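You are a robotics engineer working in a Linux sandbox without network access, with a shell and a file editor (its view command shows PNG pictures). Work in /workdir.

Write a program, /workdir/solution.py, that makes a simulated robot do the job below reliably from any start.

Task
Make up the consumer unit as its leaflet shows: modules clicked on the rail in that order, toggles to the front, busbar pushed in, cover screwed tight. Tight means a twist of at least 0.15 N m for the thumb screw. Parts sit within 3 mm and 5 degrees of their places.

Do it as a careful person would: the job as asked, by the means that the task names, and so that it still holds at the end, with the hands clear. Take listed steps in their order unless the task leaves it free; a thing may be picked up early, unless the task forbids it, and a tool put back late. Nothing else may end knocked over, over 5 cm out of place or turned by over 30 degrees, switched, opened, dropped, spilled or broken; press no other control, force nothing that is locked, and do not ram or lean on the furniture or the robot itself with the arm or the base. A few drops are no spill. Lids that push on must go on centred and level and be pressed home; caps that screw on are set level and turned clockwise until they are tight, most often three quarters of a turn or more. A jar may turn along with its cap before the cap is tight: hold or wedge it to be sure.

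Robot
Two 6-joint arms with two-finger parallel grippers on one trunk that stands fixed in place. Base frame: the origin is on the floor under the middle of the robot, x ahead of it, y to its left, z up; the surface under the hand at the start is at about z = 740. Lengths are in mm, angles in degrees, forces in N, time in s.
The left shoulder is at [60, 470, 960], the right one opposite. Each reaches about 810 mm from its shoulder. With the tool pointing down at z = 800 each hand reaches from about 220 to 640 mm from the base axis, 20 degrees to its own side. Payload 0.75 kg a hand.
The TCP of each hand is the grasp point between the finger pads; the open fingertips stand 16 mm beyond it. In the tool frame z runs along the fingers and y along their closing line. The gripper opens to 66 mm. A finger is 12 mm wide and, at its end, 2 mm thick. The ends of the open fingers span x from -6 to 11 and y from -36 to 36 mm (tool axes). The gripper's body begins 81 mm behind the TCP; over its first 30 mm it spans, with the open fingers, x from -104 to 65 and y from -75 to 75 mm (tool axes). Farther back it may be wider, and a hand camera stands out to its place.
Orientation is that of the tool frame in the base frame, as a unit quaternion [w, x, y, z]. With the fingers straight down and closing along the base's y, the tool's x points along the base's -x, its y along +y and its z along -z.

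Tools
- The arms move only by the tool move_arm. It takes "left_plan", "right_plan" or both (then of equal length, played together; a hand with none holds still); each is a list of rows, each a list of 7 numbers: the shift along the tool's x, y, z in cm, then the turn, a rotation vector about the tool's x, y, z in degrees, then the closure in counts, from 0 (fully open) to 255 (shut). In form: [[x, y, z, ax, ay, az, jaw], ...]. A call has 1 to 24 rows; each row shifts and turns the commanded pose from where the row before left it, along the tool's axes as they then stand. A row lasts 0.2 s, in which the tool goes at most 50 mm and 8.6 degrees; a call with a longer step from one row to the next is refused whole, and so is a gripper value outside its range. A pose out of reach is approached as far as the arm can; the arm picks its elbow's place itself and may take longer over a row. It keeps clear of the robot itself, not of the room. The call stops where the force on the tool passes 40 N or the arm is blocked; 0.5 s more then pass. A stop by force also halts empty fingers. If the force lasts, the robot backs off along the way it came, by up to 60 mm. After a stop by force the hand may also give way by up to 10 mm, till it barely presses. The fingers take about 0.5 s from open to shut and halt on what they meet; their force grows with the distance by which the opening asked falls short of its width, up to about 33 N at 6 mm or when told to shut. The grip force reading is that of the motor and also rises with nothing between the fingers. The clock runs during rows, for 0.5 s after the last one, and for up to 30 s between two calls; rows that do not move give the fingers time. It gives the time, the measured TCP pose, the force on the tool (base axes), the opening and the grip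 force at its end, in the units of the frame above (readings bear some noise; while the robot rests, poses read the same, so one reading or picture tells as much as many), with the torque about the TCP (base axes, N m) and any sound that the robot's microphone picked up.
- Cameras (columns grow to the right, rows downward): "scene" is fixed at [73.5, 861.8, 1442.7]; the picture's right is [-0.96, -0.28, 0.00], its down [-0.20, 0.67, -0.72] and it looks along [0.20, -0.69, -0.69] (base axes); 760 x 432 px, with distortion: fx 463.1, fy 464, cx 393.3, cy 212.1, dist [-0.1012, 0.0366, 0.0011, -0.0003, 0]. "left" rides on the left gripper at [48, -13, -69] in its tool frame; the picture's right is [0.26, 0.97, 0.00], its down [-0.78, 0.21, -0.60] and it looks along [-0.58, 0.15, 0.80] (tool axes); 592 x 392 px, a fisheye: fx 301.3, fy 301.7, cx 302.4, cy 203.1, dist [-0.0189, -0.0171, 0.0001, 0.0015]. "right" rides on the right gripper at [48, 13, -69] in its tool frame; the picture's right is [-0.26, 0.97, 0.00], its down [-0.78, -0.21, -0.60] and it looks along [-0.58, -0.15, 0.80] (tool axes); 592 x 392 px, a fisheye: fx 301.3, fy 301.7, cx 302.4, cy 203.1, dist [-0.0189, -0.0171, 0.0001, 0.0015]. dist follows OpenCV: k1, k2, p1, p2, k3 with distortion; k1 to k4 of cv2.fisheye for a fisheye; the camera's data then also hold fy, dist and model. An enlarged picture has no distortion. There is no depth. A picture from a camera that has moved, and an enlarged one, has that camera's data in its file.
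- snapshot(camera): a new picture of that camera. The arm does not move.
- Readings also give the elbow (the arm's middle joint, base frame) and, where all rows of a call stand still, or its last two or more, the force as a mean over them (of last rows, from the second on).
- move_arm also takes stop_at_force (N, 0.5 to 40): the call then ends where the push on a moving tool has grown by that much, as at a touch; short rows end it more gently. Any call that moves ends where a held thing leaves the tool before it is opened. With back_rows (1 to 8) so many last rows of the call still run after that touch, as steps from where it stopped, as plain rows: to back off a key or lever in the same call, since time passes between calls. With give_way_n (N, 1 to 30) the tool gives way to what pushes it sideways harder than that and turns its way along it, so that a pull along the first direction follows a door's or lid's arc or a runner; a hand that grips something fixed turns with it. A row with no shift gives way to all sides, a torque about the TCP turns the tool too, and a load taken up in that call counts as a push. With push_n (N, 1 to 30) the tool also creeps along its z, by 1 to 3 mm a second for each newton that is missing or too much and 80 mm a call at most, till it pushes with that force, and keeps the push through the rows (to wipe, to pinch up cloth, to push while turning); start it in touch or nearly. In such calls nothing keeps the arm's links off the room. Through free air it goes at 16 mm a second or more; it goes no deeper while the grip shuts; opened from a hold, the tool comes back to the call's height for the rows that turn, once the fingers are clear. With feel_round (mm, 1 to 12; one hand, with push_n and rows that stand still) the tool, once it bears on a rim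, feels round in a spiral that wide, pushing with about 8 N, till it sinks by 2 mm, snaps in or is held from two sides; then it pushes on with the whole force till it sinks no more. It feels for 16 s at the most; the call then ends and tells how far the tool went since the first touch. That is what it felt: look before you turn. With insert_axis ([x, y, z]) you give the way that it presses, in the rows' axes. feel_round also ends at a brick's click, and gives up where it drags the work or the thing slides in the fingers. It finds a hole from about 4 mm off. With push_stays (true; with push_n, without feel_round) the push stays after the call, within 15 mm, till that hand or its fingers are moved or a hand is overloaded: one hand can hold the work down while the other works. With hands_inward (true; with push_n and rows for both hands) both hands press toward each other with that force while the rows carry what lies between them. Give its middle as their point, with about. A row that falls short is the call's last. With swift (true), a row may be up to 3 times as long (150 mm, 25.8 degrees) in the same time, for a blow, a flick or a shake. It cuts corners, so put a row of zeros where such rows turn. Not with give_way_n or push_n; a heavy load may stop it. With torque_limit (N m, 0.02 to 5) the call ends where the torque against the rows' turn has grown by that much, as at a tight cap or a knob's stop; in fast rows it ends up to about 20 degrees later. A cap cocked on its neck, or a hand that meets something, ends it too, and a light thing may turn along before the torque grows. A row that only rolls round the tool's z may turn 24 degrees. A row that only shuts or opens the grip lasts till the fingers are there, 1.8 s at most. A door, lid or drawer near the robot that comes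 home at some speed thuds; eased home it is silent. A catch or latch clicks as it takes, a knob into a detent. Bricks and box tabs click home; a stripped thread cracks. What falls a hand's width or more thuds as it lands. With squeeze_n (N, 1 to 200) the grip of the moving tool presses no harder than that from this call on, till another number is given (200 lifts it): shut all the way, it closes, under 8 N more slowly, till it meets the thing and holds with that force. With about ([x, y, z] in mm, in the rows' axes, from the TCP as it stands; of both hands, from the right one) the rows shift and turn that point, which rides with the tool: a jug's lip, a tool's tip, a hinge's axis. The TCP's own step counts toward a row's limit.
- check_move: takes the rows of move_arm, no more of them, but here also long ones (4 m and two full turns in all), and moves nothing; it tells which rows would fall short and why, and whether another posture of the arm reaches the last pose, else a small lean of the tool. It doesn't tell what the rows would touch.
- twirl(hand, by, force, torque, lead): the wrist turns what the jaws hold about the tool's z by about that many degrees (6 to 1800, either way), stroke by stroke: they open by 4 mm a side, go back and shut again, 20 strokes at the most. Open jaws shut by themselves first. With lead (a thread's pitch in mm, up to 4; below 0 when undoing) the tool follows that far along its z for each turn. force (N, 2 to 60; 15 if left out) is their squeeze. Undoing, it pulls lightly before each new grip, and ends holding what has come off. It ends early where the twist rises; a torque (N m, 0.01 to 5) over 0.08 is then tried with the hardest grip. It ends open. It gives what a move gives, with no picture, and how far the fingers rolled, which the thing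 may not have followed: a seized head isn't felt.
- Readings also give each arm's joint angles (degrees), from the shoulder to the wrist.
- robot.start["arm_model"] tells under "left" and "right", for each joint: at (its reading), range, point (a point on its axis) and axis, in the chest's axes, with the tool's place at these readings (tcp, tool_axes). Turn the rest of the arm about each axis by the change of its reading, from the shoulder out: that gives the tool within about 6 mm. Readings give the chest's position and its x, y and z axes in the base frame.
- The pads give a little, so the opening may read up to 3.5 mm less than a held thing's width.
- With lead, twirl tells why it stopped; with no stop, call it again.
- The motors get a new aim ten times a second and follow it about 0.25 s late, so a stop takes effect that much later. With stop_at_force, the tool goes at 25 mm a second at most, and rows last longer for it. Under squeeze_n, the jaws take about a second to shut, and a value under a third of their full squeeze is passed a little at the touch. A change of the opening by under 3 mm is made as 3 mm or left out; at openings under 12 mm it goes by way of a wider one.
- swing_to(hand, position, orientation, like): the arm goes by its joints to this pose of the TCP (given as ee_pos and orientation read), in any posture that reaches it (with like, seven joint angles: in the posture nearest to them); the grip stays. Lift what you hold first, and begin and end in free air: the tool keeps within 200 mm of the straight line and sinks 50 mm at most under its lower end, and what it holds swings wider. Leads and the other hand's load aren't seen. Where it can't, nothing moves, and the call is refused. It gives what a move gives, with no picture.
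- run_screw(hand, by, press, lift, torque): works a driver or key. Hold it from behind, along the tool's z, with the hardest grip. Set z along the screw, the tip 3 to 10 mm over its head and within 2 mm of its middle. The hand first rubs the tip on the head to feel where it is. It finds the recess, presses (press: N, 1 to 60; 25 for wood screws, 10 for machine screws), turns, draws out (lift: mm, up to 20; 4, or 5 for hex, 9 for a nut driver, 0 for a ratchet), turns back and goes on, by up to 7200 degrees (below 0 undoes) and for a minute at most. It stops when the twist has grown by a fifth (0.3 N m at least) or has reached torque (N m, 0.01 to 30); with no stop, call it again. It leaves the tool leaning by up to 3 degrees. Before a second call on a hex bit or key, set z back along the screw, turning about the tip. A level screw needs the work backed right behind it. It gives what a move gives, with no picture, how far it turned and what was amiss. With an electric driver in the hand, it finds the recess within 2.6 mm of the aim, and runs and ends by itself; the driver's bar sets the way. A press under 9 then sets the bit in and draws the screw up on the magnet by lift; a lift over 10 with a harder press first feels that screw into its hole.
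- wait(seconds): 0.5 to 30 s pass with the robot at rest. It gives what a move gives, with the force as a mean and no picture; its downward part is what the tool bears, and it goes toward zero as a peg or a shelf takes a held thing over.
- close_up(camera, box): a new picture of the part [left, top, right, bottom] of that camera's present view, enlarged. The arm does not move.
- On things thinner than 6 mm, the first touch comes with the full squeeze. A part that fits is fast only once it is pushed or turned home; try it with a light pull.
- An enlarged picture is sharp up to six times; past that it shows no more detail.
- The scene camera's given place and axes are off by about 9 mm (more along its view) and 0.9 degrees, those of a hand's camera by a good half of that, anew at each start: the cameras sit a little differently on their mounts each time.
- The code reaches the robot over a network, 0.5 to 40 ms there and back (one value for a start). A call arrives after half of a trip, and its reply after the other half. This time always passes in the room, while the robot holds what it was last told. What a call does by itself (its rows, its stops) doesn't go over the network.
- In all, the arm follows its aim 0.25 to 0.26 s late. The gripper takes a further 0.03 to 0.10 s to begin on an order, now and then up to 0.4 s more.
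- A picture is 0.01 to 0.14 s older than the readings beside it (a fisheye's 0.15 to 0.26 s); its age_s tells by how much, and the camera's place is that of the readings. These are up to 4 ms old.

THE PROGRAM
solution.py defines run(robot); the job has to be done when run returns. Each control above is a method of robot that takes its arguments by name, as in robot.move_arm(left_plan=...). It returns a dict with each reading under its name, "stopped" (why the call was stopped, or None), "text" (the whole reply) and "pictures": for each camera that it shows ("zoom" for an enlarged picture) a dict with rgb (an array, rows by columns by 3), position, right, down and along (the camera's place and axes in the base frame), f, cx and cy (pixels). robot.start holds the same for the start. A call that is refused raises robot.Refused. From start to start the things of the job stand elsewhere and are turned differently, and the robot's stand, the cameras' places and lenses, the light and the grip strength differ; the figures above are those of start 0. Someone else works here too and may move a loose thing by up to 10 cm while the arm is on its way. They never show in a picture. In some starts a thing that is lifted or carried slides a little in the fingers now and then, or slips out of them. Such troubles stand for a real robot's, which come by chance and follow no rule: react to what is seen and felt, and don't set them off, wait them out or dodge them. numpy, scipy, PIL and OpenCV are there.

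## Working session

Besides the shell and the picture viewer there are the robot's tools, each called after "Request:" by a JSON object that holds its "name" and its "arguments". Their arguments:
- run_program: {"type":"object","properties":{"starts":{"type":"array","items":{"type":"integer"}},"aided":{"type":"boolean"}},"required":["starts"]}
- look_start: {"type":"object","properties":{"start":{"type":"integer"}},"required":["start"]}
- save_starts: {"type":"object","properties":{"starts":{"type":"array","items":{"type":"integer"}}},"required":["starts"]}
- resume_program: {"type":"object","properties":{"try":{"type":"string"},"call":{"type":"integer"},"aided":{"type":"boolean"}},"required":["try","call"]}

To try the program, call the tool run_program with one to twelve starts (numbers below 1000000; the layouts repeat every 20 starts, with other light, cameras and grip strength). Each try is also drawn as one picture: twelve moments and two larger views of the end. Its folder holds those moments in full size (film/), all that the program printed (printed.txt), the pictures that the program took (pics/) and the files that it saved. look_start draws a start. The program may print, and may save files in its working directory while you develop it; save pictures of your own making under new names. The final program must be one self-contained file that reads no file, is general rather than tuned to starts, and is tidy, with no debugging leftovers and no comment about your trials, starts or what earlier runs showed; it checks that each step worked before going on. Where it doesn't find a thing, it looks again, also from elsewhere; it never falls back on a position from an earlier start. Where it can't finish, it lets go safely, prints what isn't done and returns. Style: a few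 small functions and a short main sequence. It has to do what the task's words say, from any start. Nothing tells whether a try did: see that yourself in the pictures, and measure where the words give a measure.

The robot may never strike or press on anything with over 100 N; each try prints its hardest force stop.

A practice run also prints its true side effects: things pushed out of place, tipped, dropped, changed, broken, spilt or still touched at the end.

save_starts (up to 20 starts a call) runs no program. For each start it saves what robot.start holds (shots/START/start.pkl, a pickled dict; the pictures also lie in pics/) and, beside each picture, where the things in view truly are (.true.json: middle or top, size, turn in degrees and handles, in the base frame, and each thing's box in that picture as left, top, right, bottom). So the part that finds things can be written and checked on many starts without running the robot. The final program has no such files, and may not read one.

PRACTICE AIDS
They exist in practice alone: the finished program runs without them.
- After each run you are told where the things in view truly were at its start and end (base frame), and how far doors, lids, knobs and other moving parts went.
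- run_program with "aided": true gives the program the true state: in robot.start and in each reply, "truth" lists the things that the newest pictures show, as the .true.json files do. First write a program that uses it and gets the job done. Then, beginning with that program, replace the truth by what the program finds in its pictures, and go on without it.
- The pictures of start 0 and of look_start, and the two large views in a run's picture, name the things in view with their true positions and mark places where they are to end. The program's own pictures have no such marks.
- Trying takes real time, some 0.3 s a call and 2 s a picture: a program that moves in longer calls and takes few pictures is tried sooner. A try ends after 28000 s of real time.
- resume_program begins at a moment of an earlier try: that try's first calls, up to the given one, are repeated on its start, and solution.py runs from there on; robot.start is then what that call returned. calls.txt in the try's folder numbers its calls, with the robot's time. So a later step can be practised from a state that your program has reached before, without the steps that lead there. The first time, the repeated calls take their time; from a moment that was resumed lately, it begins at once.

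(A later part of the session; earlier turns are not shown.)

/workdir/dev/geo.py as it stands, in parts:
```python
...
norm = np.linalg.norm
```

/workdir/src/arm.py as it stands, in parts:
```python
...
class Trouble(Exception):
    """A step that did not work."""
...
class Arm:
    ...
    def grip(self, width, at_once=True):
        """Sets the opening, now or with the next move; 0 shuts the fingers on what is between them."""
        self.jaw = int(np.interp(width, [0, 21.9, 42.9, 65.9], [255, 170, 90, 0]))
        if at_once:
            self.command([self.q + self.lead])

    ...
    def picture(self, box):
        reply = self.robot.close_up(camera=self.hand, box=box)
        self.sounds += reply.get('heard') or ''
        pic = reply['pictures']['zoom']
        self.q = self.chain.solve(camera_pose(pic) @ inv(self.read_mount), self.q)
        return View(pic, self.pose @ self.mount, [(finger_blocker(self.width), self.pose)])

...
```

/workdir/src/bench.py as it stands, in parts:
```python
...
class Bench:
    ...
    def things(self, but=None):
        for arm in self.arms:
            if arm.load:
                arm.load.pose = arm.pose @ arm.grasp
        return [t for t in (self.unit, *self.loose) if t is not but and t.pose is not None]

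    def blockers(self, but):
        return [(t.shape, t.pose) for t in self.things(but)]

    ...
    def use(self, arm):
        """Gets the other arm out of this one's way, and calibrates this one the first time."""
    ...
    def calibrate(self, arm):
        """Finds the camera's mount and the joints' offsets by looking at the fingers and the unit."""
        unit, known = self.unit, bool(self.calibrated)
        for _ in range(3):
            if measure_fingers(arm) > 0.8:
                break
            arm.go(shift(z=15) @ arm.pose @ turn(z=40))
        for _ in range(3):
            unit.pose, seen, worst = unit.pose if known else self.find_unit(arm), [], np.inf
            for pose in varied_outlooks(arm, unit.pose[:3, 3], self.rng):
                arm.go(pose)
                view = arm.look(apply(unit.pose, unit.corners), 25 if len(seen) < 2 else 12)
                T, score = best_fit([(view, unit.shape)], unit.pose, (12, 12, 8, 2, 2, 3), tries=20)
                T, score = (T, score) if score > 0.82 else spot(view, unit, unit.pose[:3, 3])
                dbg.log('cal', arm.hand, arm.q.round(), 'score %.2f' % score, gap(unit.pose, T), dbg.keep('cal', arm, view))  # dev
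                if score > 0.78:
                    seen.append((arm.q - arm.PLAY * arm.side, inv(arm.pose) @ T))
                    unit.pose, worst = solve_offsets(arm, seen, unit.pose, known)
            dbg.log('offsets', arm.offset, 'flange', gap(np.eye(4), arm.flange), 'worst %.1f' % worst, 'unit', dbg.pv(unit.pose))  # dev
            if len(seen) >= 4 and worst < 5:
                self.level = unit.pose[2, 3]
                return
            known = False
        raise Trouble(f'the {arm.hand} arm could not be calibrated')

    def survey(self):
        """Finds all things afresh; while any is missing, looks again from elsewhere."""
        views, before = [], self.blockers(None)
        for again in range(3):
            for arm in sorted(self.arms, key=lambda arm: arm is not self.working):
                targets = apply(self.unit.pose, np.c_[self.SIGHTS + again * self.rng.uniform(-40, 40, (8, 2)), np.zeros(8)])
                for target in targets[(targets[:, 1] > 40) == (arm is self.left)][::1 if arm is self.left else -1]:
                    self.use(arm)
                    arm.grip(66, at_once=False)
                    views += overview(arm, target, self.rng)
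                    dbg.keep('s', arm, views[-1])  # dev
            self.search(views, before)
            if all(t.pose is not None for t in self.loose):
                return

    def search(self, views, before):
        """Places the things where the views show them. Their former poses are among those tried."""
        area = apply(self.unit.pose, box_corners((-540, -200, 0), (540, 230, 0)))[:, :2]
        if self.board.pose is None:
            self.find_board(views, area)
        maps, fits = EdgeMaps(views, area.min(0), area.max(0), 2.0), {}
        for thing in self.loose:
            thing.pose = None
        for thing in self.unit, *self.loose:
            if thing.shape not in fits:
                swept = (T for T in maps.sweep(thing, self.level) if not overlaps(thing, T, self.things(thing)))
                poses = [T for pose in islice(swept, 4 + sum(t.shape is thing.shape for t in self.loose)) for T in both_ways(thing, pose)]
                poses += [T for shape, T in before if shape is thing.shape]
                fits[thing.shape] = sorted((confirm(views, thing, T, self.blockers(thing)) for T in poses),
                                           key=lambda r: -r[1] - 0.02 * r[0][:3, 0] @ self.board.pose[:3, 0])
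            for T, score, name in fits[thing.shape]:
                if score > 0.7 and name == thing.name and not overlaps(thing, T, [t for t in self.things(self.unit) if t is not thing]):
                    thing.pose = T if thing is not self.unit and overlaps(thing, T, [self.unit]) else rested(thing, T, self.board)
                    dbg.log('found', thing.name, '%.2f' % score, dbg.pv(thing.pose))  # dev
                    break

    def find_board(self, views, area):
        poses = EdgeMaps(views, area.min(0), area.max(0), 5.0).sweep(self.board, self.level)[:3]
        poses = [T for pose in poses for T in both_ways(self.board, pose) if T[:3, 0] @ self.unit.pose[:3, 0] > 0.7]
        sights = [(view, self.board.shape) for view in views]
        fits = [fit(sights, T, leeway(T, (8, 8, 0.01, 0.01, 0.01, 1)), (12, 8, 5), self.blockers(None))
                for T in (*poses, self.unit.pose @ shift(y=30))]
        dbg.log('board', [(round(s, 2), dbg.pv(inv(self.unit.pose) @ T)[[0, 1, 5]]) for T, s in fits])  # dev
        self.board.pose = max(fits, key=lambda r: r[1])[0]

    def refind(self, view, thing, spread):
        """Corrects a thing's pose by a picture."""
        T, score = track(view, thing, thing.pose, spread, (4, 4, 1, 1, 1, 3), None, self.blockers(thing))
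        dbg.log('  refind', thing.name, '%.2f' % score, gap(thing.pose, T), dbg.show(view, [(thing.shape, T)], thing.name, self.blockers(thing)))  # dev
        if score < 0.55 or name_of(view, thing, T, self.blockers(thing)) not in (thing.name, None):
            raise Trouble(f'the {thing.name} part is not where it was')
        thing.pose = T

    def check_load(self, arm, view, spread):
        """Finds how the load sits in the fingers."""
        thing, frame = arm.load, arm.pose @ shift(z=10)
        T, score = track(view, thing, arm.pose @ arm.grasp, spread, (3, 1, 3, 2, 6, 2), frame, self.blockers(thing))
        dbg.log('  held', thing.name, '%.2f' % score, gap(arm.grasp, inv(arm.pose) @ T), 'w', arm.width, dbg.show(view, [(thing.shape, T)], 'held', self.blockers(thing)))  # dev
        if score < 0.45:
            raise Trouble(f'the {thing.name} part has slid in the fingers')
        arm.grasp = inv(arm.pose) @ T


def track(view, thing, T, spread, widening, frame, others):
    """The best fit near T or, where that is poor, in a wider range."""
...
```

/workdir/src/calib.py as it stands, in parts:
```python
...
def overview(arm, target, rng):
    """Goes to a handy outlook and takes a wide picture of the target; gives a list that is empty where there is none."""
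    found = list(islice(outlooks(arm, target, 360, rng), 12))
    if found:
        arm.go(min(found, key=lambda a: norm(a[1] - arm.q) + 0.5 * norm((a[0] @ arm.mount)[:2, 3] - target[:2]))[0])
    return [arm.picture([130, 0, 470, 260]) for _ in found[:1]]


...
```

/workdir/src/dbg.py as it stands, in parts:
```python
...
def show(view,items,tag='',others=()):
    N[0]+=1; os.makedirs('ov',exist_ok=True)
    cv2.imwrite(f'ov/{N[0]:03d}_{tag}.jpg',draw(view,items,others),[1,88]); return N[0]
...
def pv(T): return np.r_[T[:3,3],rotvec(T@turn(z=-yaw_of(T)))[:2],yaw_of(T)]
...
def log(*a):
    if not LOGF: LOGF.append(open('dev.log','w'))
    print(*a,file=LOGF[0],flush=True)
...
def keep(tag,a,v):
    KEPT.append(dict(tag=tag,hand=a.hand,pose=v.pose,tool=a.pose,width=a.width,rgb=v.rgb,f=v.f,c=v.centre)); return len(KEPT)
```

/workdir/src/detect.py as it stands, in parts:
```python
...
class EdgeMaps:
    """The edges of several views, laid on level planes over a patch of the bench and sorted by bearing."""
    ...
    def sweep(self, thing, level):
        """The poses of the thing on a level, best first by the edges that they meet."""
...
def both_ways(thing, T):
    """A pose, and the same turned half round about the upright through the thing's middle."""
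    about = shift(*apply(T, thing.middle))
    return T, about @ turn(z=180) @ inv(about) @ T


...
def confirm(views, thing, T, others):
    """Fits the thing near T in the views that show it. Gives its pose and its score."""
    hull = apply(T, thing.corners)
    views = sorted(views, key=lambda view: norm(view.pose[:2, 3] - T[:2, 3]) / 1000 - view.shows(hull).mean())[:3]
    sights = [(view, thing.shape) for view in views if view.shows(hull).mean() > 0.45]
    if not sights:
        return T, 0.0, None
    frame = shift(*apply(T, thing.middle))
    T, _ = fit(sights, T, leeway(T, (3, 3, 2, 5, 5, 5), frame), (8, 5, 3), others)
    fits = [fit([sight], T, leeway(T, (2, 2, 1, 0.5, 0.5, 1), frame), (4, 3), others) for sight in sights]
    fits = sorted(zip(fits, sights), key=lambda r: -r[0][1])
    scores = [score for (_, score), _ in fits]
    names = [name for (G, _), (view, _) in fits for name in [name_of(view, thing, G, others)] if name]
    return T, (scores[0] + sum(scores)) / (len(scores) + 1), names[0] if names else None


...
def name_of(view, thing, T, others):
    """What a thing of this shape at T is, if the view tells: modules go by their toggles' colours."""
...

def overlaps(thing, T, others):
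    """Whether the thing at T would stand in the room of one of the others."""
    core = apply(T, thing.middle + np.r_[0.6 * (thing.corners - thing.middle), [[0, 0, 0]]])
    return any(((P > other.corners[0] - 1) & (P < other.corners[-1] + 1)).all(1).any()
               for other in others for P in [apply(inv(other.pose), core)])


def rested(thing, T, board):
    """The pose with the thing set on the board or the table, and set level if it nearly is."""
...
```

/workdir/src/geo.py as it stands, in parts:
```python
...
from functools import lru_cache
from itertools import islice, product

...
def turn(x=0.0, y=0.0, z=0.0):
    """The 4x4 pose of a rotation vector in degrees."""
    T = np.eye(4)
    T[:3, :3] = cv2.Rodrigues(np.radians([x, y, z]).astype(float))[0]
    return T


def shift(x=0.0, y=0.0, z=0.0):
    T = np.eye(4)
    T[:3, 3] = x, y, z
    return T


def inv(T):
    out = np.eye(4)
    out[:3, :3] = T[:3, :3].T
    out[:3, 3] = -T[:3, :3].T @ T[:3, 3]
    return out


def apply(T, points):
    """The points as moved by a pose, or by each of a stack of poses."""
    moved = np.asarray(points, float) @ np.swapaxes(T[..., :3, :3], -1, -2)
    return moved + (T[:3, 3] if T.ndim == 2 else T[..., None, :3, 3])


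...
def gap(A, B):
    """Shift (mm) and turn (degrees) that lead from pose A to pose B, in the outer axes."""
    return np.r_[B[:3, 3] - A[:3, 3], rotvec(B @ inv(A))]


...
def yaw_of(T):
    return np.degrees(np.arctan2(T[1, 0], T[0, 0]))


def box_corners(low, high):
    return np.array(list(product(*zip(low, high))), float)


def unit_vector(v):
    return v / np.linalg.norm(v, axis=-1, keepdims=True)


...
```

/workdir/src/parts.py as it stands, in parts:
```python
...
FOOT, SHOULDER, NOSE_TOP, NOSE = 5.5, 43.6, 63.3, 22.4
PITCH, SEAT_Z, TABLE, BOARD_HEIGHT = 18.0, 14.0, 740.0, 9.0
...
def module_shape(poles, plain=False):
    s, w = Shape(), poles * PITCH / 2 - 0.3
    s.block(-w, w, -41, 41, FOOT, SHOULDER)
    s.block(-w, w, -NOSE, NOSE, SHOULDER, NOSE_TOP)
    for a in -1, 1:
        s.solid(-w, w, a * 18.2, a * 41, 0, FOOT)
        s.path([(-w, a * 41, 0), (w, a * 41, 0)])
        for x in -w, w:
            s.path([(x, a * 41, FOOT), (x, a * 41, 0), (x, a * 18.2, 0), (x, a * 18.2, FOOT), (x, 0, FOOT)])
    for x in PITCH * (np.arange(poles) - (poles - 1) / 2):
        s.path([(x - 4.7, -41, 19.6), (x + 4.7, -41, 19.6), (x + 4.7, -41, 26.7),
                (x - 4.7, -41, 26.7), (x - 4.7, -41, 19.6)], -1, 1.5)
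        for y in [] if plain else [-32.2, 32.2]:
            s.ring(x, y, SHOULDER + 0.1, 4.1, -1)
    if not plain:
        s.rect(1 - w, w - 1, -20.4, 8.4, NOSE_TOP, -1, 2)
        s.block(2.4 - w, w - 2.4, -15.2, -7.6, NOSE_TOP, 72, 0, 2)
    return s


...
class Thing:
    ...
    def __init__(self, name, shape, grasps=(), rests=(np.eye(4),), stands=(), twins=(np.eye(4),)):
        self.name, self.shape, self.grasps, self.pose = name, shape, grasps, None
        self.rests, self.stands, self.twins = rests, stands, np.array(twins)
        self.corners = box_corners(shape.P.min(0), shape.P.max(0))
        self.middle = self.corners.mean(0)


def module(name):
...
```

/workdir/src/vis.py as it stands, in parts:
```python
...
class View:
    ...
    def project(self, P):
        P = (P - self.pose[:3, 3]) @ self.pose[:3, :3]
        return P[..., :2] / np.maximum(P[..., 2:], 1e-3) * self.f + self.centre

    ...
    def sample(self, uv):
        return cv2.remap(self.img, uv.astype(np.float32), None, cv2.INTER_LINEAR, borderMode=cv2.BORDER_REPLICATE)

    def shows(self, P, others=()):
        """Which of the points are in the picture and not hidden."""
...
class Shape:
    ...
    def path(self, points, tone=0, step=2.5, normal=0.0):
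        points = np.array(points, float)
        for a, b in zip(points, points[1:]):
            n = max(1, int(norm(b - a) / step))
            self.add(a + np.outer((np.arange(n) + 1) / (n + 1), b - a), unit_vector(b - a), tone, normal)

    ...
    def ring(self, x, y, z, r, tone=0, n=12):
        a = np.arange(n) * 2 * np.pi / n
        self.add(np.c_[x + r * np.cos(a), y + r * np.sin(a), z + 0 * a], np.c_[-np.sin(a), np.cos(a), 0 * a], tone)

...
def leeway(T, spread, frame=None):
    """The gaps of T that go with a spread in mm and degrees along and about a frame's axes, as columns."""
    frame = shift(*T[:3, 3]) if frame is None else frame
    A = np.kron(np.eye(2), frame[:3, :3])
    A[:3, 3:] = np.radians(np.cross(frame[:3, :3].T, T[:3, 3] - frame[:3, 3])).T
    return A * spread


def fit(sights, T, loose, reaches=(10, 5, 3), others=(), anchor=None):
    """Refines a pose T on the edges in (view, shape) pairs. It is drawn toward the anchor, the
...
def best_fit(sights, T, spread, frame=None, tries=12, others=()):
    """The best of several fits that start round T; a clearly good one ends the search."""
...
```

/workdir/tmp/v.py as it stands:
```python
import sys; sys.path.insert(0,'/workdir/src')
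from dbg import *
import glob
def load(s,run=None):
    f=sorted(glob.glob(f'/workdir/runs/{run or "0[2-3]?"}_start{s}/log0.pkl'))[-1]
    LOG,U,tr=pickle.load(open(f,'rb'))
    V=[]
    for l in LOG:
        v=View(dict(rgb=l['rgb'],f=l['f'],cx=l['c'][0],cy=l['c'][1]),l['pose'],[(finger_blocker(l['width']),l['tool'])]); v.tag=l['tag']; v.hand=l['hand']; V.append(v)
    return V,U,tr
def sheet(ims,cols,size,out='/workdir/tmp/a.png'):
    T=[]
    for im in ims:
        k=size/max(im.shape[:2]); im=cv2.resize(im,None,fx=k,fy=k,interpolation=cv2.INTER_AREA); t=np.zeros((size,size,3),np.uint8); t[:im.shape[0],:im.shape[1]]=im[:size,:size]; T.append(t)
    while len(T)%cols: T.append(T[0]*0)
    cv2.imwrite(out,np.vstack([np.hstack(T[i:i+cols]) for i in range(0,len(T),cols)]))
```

View /workdir/tmp/a.png

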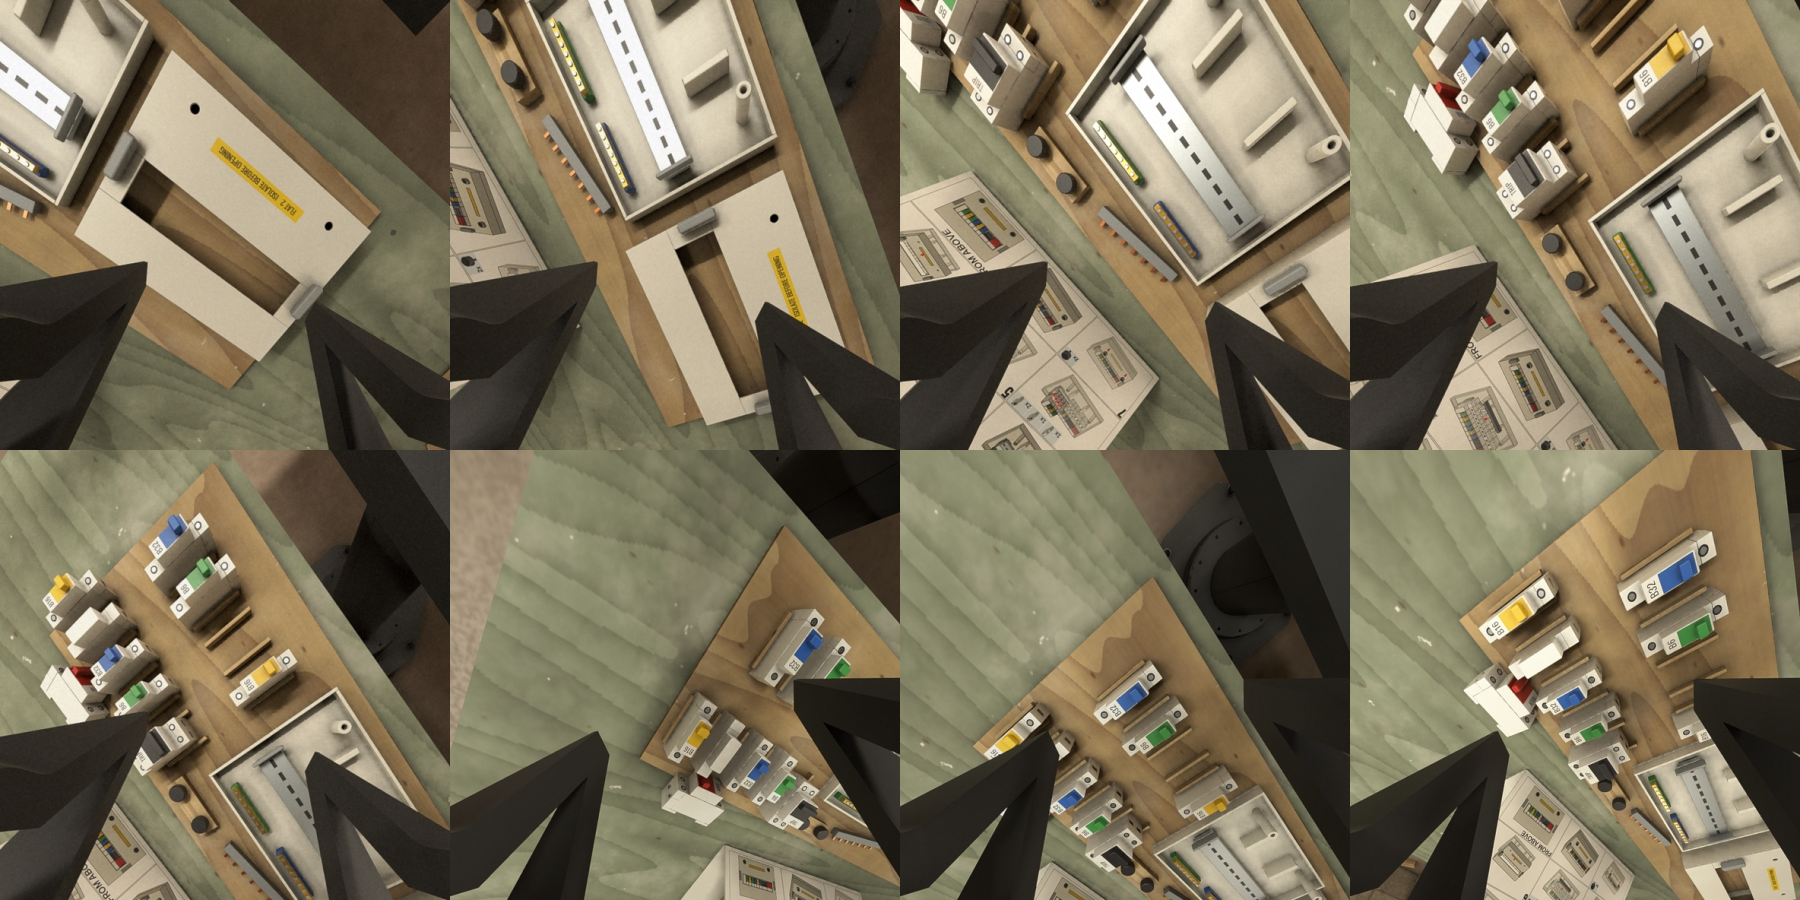

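```bash
cd /workdir; python3 - <<'EOF'
p='src/bench.py'; s=open(p).read()
old=s[s.index("    def survey(self):"):s.index("    def find_board(self")]
new='''    def survey(self):
        """Finds all things afresh; while any is missing, looks again from elsewhere."""
        self.use(self.working or self.left)
        views, missing = {arm: [] for arm in self.arms}, [self.unit, *self.loose]
        for again in range(3):
            for arm in sorted(self.arms, key=lambda arm: arm is not self.working):
                targets = apply(self.unit.pose, np.c_[self.SIGHTS + again * self.rng.uniform(-40, 40, (8, 2)), np.zeros(8)])
                for target in targets[(targets[:, 1] > 40) == (arm is self.left)][::1 if arm is self.left else -1]:
                    self.use(arm)
                    arm.grip(66, at_once=False)
                    views[arm] += overview(arm, target, self.rng)
                    dbg.keep('s', arm, views[arm][-1])  # dev
            self.search([group for group in views.values() if group], missing)
            if not missing:
                return

    def search(self, groups, missing):
        """Places the missing things where one of the groups of views shows them, and takes them off that list."""
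        area = apply(self.unit.pose, box_corners((-540, -200, 0), (540, 230, 0)))[:, :2]
        if self.board.pose is None:
            self.find_board(sum(groups, []), area)
        for thing in missing:
            thing.pose = thing.pose if thing is self.unit else None
        maps, hunches = [EdgeMaps(group, area.min(0), area.max(0), 2.0) for group in groups], {}
        for depth in 3, 6, 15:
            for thing in list({thing.shape: thing for thing in missing}.values()):
                alike, fits = [t for t in missing if t.shape is thing.shape], []
                for group, edges in zip(groups, maps):
                    if (thing.shape, edges) not in hunches:
                        hunches[thing.shape, edges] = chain([t.last for t in alike if t.last is not None], edges.sweep(thing, self.level))
                    poses = (T for T in hunches[thing.shape, edges] if not overlaps(thing, T, self.things(thing), self.unit))
                    fits += [confirm(group, thing, T, self.blockers(thing))
                             for pose in islice(poses, depth + len(alike)) for T in both_ways(thing, pose)]
                for T, score, name in sorted(fits, key=lambda r: -r[1] - self.liking(thing, r[0])):
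                    found = next((t for t in alike if t.name == name and t in missing), None)
                    if found and score > 0.7 and not overlaps(found, T, self.things(found), self.unit):
                        found.pose = T if found is not self.unit and overlaps(found, T, [self.unit]) else rested(found, T, self.board)
                        missing.remove(found)
                        dbg.log('found', found.name, depth, '%.2f' % score, dbg.pv(found.pose))  # dev

'''
s=s.replace(old,new)
open(p,'w').write(s)
EOF
cd tmp; cat > d7.py <<'EOF'
from d4 import *
for s,run in [(1,'029'),(0,'029'),(2,'029'),(9,'029'),(3,'028'),(5,'028'),(18,'028')]:
    V,U,tr=load(s,run)
    u=[t for t in tr if t['name']=='consumer unit'][0]; U0=shift(*u['centre'][:2],749)@turn(z=u['yaw']); C=U@inv(U0)
    t=[t for t in tr if 'blank' in t['name']][0]; T0=C@shift(*t['centre'][:2],749)@turn(z=t['yaw']); th=module('blank')
    oth=[(module_shape(2 if t['size'][0]>30 else 1),C@shift(*t['centre'][:2],749)@turn(z=t['yaw'])) for t in tr if ('breaker' in t['name'] or 'switch' in t['name']) and not t['tilt']]
    print('start',s)
    for v in [v for v in V if v.tag=='s'][:10]:
        if v.shows(apply(T0,th.corners)).mean()<.45: continue
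        T,sc=best_fit([(v,th.shape)],T0,(6,6,2,.5,.5,2),others=oth)
        T2,sc2=fit([(v,th.shape)],T@turn(z=180),leeway(T,(2,2,1,.5,.5,1)),(4,3),oth)
        eye=apply(inv(T),v.pose[:3,3]); out=[]
        for side in -1,1:
            face=unit_vector(eye-[0,side*41,23])[1]*side
            hole=apply(T,[(x,side*41,z) for x in(-2,0,2) for z in (22,23,24)]); ring=apply(T,[(x,side*41,z) for x in(-2,0,2) for z in (32,35,38)])
            if face>.05 and v.shows(np.r_[hole,ring],oth).all(): out.append('side %d face %.2f dark %.2f'%(side,face,(v.sample(v.project(hole)[None])-v.sample(v.project(ring)[None])).mean()))
        print('  ',v.hand,'%.2f flipped %.2f'%(sc,sc2),out)
EOF
python3 d7.py
```

```text
start 1
   left 0.73 flipped 0.82 ['side -1 face 0.14 dark -0.13']
   right 0.81 flipped 0.87 ['side -1 face 0.19 dark -0.17']
   right 0.84 flipped 0.84 ['side -1 face 0.26 dark -0.29']
   right 0.90 flipped 0.96 ['side -1 face 0.15 dark -0.20']
start 0
   right 0.93 flipped 0.93 []
   right 0.84 flipped 0.90 ['side -1 face 0.22 dark -0.21']
   right 0.90 flipped 0.93 ['side -1 face 0.05 dark -0.12']
   right 0.87 flipped 0.88 ['side -1 face 0.21 dark -0.19']
start 2
   left 0.81 flipped 0.87 ['side -1 face 0.10 dark -0.20']
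   right 0.89 flipped 0.95 []
   right 0.95 flipped 0.96 ['side -1 face 0.27 dark -0.24']
   right 0.94 flipped 0.96 []
start 9
   left 0.88 flipped 0.95 []
   left 0.84 flipped 0.88 ['side -1 face 0.20 dark -0.38']
   right 0.86 flipped 0.91 []
   right 0.52 flipped 0.55 ['side -1 face 0.36 dark -0.15']
   right 0.85 flipped 0.88 ['side -1 face 0.18 dark -0.26']
   right 0.84 flipped 0.90 ['side -1 face 0.10 dark -0.18']
   right 0.73 flipped 0.76 ['side -1 face 0.41 dark -0.05']
start 3
start 5Traceback (most recent call last):
  File "/workdir/tmp/d7.py", line 3, in <module>
    V,U,tr=load(s,run)
           ~~~~^^^^^^^
  File "/workdir/tmp/v.py", line 5, in load
    f=sorted(glob.glob(f'/workdir/runs/{run or "0[2-3]?"}_start{s}/log0.pkl'))[-1]
      ~~~~~~~~~~~~~~~~~~~~~~~~~~~~~~~~~~~~~~~~~~~~~~~~~~~~~~~~~~~~~~~~~~~~~~~~^^^^
IndexError: list index out of range
```

```bash
cd /workdir/tmp; ls ../runs/*/log0.pkl; cat > d7.py <<'EOF'
from d4 import *
rows=[]
for s,run in [(1,'029'),(0,'029'),(2,'029'),(9,'029')]:
    V,U,tr=load(s,run)
    u=[t for t in tr if t['name']=='consumer unit'][0]; U0=shift(*u['centre'][:2],749)@turn(z=u['yaw']); C=U@inv(U0)
    mods=[(module_shape(2 if t['size'][0]>30 else 1,'blank' in t['name']),C@shift(*t['centre'][:2],749)@turn(z=t['yaw']),t) for t in tr if ('breaker' in t['name'] or 'switch' in t['name'] or 'blank' in t['name']) and not t['tilt']]
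    th=module('blank')
    for sh,T0,t in mods:
      if t['size'][0]>30: continue
      oth=[(a,b) for a,b,c in mods if c is not t]
      for v in [v for v in V if v.tag=='s'][:10]:
        if v.shows(apply(T0,th.corners)).mean()<.45: continue
        T,sc=best_fit([(v,sh)],T0,(6,6,2,.5,.5,2),others=oth,tries=4)
        if sc<.7: continue
        eye=apply(inv(T),v.pose[:3,3])
        for side in -1,1:
            face=unit_vector(eye-[0,side*41,23])[1]*side
            P=apply(T,[(x,side*41,z) for x in(-7,-2,2,7) for z in (21,23,25)])
            if face>.08 and v.shows(P,oth).all():
                g=v.sample(v.project(P)[None]).reshape(4,-1).mean(1); rows.append((side,face,(g[0]+g[3]-g[1]-g[2])/2))
rows=np.array(rows)
for side in -1,1:
    r=rows[rows[:,0]==side]; r=r[np.argsort(r[:,1])]; print(side); print(r[:,1:].T.round(2))
EOF
python3 d7.py
```

```text
../runs/028_start0/log0.pkl
../runs/028_start1/log0.pkl
../runs/028_start10/log0.pkl
../runs/028_start11/log0.pkl
../runs/028_start13/log0.pkl
../runs/028_start14/log0.pkl
../runs/028_start3/log0.pkl
../runs/028_start5/log0.pkl
../runs/028_start6/log0.pkl
../runs/028_start7/log0.pkl
../runs/028_start9/log0.pkl
../runs/029_start0/log0.pkl
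../runs/029_start1/log0.pkl
../runs/029_start2/log0.pkl
../runs/029_start9/log0.pkl
-1
[[ 0.08  0.09  0.09  0.09  0.1   0.1   0.1   0.11  0.11  0.11  0.14  0.14  0.15  0.15  0.15  0.15  0.16  0.16  0.17  0.17  0.18  0.19  0.19  0.19  0.2   0.21  0.21  0.21  0.21  0.21  0.21  0.22  0.22  0.22  0.24  0.25
   0.26  0.26  0.27  0.27  0.27  0.27  0.3   0.3   0.36  0.41]
 [ 0.1   0.03  0.07 -0.02  0.02  0.04 -0.06  0.11  0.11 -0.07 -0.01 -0.01 -0.03  0.07  0.12  0.07  0.    0.31 -0.09  0.09  0.16  0.2   0.08  0.08  0.19  0.18  0.02  0.12  0.11  0.13  0.1   0.18  0.1   0.19  0.31  0.26
   0.11  0.17  0.24  0.24  0.25  0.17  0.25  0.31  0.6   0.07]]
1
[[ 0.1   0.1   0.11  0.12  0.15  0.15  0.17  0.18  0.18  0.18  0.2   0.23  0.23  0.28]
 [-0.03  0.01 -0.08 -0.08 -0.01 -0.03  0.   -0.03 -0.03 -0.1  -0.04  0.   -0.01 -0.03]]
```

```bash
cd /workdir; python3 - <<'EOF'
p='src/bench.py'; s=open(p).read()
old=s[s.index("    def survey(self):"):s.index("    def find_board(self")]
new='''    def survey(self):
        """Finds all things afresh; while any is missing, looks again from elsewhere."""
        self.use(self.working or self.left)
        views = {arm: [] for arm in self.arms}
        for thing in self.unit, *self.loose:
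            thing.lost = True
        for again in range(3):
            for arm in sorted(self.arms, key=lambda arm: arm is not self.working):
                targets = apply(self.unit.pose, np.c_[self.SIGHTS + again * self.rng.uniform(-40, 40, (8, 2)), np.zeros(8)])
                for target in targets[(targets[:, 1] > 40) == (arm is self.left)][::1 if arm is self.left else -1]:
                    self.use(arm)
                    arm.grip(66, at_once=False)
                    views[arm] += overview(arm, target, self.rng)
                    dbg.keep('s', arm, views[arm][-1])  # dev
            self.search([group for group in views.values() if group])
            if not self.missing():
                return

    def search(self, groups):
        """Places the missing things where one of the groups of views shows them, trying their last poses first."""
        area = apply(self.unit.pose, box_corners((-540, -200, 0), (540, 230, 0)))[:, :2]
        if self.board.pose is None:
            self.find_board(sum(groups, []), area)
        maps, hunches = [EdgeMaps(group, area.min(0), area.max(0), 2.0) for group in groups], {}
        for depth in 2, 6, 15:
            for shape, thing in {thing.shape: thing for thing in self.missing()}.items():
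                alike, fits = [t for t in self.missing() if t.shape is shape], []
                for group, edges in zip(groups, maps):
                    if (shape, edges) not in hunches:
                        hunches[shape, edges] = chain([t.pose for t in alike if t.pose is not None], edges.sweep(thing, self.level))
                    poses = islice((T for T in hunches[shape, edges] if not self.taken(thing, T)), depth + len(alike))
                    fits += [confirm(group, thing, T, self.blockers(thing)) for pose in poses for T in both_ways(thing, pose)]
                for T, score, name in sorted(fits, key=lambda r: -r[1]):
                    for found in [t for t in alike if t.lost and t.name == name and score > 0.7 and not self.taken(t, T)][:1]:
                        self.place(found, T, sum(groups, []))
                        dbg.log('found', found.name, depth, '%.2f' % score, dbg.pv(found.pose))  # dev

    def taken(self, thing, T):
        return overlaps(thing, T, [t for t in self.things(thing) if t is not self.unit])

    def place(self, thing, T, views):
        """Notes where a thing was found. The blank's two ends differ only by a hole; unless that shows, it faces as before."""
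        if thing.name == 'blank':
            former = self.board.pose if thing.pose is None else thing.pose
            if hole_votes(views, T, self.blockers(thing)) + 0.5 * T[:3, 1] @ former[:3, 1] < 0:
                T = T @ turn(z=180)
        in_unit = thing is not self.unit and overlaps(thing, T, [self.unit])
        thing.pose, thing.lost = T if in_unit else rested(thing, T, self.board), False

'''
s=s.replace(old,new)
s=s.replace("""        return [t for t in (self.unit, *self.loose) if t is not but and t.pose is not None]
""","""        return [t for t in (self.unit, *self.loose) if t is not but and (t is self.unit or not t.lost)]

    def missing(self):
        return [t for t in (self.unit, *self.loose) if t.lost]
""")
old=s[s.index("    def refind(self"):s.index("    def check_load(self")]
new='''    def refind(self, view, thing, spread):
        """Corrects a thing's pose by a picture."""
        others = self.blockers(thing)
        T, score = track(view, thing, thing.pose, spread, (4, 4, 1, 1, 1, 3), None, others)
        dbg.log('  refind', thing.name, '%.2f' % score, gap(thing.pose, T), dbg.show(view, [(thing.shape, T)], thing.name, others))  # dev
        if score < 0.55 or norm(gap(thing.pose, T)[:3]) > 14 and name_of(view, thing, T, others) not in (thing.name, None):
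            thing.lost = True
            raise Trouble(f'the {thing.name} part is not where it was')
        thing.pose = T

'''
s=s.replace(old,new)
open(p,'w').write(s)

p='src/geo.py'; s=open(p).read()
s=s.replace("from itertools import islice, product","from itertools import chain, islice, product")
open(p,'w').write(s)

p='src/parts.py'; s=open(p).read()
s=s.replace("""    for x in PITCH * (np.arange(poles) - (poles - 1) / 2):
        s.path([(x - 4.7, -41, 19.6), (x + 4.7, -41, 19.6), (x + 4.7, -41, 26.7),
                (x - 4.7, -41, 26.7), (x - 4.7, -41, 19.6)], -1, 1.5)
        for y in [] if plain else [-32.2, 32.2]:
            s.ring(x, y, SHOULDER + 0.1, 4.1, -1)
    if not plain:
""","""    if not plain:
        for x, y in product(PITCH * (np.arange(poles) - (poles - 1) / 2), (-32.2, 32.2)):
            s.ring(x, y, SHOULDER + 0.1, 4.1, -1)
""")
s=s.replace("""        self.name, self.shape, self.grasps, self.pose = name, shape, grasps, None
""","""        self.name, self.shape, self.grasps, self.pose, self.lost = name, shape, grasps, None, True
""")
open(p,'w').write(s)

p='src/detect.py'; s=open(p).read()
s=s.replace("""    frame = shift(*apply(T, thing.middle))
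    T, _ = fit(sights, T, leeway(T, (3, 3, 2, 5, 5, 5), frame), (8, 5, 3), others)
""","""    for _ in range(3):
        before, frame = T, shift(*apply(T, thing.middle))
        T, score = fit(sights, T, leeway(T, (3, 3, 2, 5, 5, 5), frame), (8, 5, 3), others)
        if score < 0.5 or norm(gap(before, T)[3:]) < 3:
            break
""")
s=s.replace("""def overlaps(thing""",'''def hole_votes(views, T, others):
    """How many more views tell that a module at T has its terminal's hole at its front than at its back."""
    votes = 0
    for view, side in product(views, (-1, 1)):
        P = apply(T, list(product((-7, -2, 2, 7), [side * 41], (21, 23, 25))))
        if side * unit_vector(view.pose[:3, 3] - P[0]) @ T[:3, 1] > 0.17 and view.shows(P, others).all():
            votes -= side * np.sign(view.sample(view.project(P)[None]).reshape(4, -1).mean(1) @ [1, -1, -1, 1] - 0.08)
    return votes


def overlaps(thing''')
open(p,'w').write(s)
EOF
cd tmp; cat > d4.py <<'EOF'
from v import *
from exp import *
class R: pass
def judge(b,tr,C):
    cent=np.array([apply(C,t['centre']) for t in tr]); out=[]; worst=0
    for th in b.loose:
        if th.lost: out.append(th.name+':MISSING'); continue
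        d=norm((cent-apply(th.pose,th.middle))[:,:2],axis=1); k=d.argmin(); t=tr[k]
        dy=(yaw_of(inv(C)@th.pose)-t['yaw']+180)%360-180; worst=max(worst,d[k])
        if th.name not in t['name'] or d[k]>15 or (abs(dy)>5 and th.name!='screw') or t['tilt']: out.append('%s/%s d%.0f dz%.0f yaw%.0f up%s tilt%s'%(th.name,t['name'],d[k],apply(th.pose,th.middle)[2]-cent[k,2],dy,th.pose[2,:3].round(2),t['tilt']))
    t=[t for t in tr if 'kit board' in t['name']][0]; out.append('worst %.0f board %s'%(worst,gap(C@shift(*t['centre'])@turn(z=t['yaw']),b.board.pose)[[0,1,5]].round(1)))
    return out
def setup(name,n=8):
    run,s=name.split(':'); V,U,tr=load(s,run); u=[t for t in tr if t['name']=='consumer unit'][0]; U0=shift(*u['centre'][:2],749)@turn(z=u['yaw']); C=U@inv(U0)
    r=R(); r.start=pickle.load(open(f'/workdir/shots/{s}/start.pkl','rb'))
    b=new(r); b.unit.pose=U; b.level=U[2,3]; S=[v for v in V if v.tag[0]=='s'][:n]
    log('start',name); b.search([g for g in ([v for v in S if v.hand==h] for h in('left','right')) if g]); return b,tr,C
if __name__=='__main__':
  for name in sys.argv[1:]:
    t=time.time(); b,tr,C=setup(name); print(name,'%.0fs'%(time.time()-t),judge(b,tr,C),flush=True)
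EOF
mkdir -p a b; (cd a; python3 ../d4.py 029:9 029:0 029:1 029:2 028:0 028:1 028:10 > out.txt 2>&1 &) ; cd b; python3 ../d4.py 028:11 028:13 028:14 028:3 028:5 028:6 028:7 028:9; sleep 5; cat ../a/out.txt
```

```text
028:11 15s ['worst 7 board [-1.8 -0.9 -0.6]']
028:13 14s ['red/red main switch d4 dz1 yaw-1 up[ 0.98 -0.03  0.19] tilt79', 'worst 4 board [ 0.9  1.8 -0.3]']
028:14 13s ['screw/blue breaker d23 dz-25 yaw-119 up[1. 0. 0.] tilt0', 'worst 23 board [ 0.1 -1.   0.2]']
028:3 19s ['worst 5 board [ 0.6  3.4 -0.3]']
028:5 16s ['busbar/consumer unit kit board d39 dz5 yaw180 up[0.01 0.03 1.  ] tilt0', 'worst 39 board [-0.1  0.4 -0.4]']
028:6 19s ['red/green breaker d17 dz-18 yaw-49 up[-1.  0. -0.] tilt0', 'blue:MISSING', 'yellow:MISSING', 'green:MISSING', 'blank/consumer unit d9 dz4 yaw-90 up[-0.07  0.09  0.99] tilt0', 'busbar/comb busbar d67 dz-3 yaw-177 up[-0.05  0.2   0.98] tilt0', 'worst 67 board [ 1.3 21.1  0.5]']
028:7 14s ['black/black trip switch d2 dz-0 yaw-66 up[ 1.  0. -0.] tilt90', 'busbar/comb busbar d66 dz-2 yaw-1 up[ 0.02 -0.03  1.  ] tilt0', 'worst 66 board [-1.3 -1.8  0.2]']
028:9 17s ['red/red main switch d10 dz1 yaw1 up[0.97 0.   0.26] tilt75', 'blank/blank module d4 dz-0 yaw-180 up[-0. -0.  1.] tilt0', 'screw/red main switch d37 dz-14 yaw-100 up[1. 0. 0.] tilt75', 'worst 37 board [ 1.3  1.1 -0.1]']
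029:9 27s ['red:MISSING', 'worst 12 board [ 1.4  4.  -0.2]']
029:0 17s ['screw/thumb screw d1 dz0 yaw-143 up[ 1.  0. -0.] tilt90', 'worst 2 board [ 0.  -1.2  0.1]']
029:1 17s ['black/black trip switch d5 dz-0 yaw16 up[1. 0. 0.] tilt90', 'worst 6 board [-0.6  2.9  0. ]']
029:2 16s ['blank/consumer unit kit board d58 dz31 yaw89 up[0.03 0.   1.  ] tilt0', 'worst 58 board [1.5 3.4 0.2]']
028:0 16s ['busbar/consumer unit kit board d47 dz5 yaw180 up[ 0.02 -0.02  1.  ] tilt0', 'screw/yellow breaker d18 dz-25 yaw96 up[ 1.  0. -0.] tilt0', 'worst 47 board [ 0.1 -2.2 -0.1]']
028:1 13s ['black/black trip switch d7 dz-0 yaw85 up[ 1. -0.  0.] tilt90', 'worst 10 board [ 0.1  2.4 -0.1]']
028:10 16s ['black/black trip switch d4 dz-0 yaw24 up[ 1. -0. -0.] tilt90', 'busbar/consumer unit kit board d58 dz3 yaw-178 up[0.07 0.32 0.95] tilt0', 'worst 58 board [1.7 1.1 0. ]']
```

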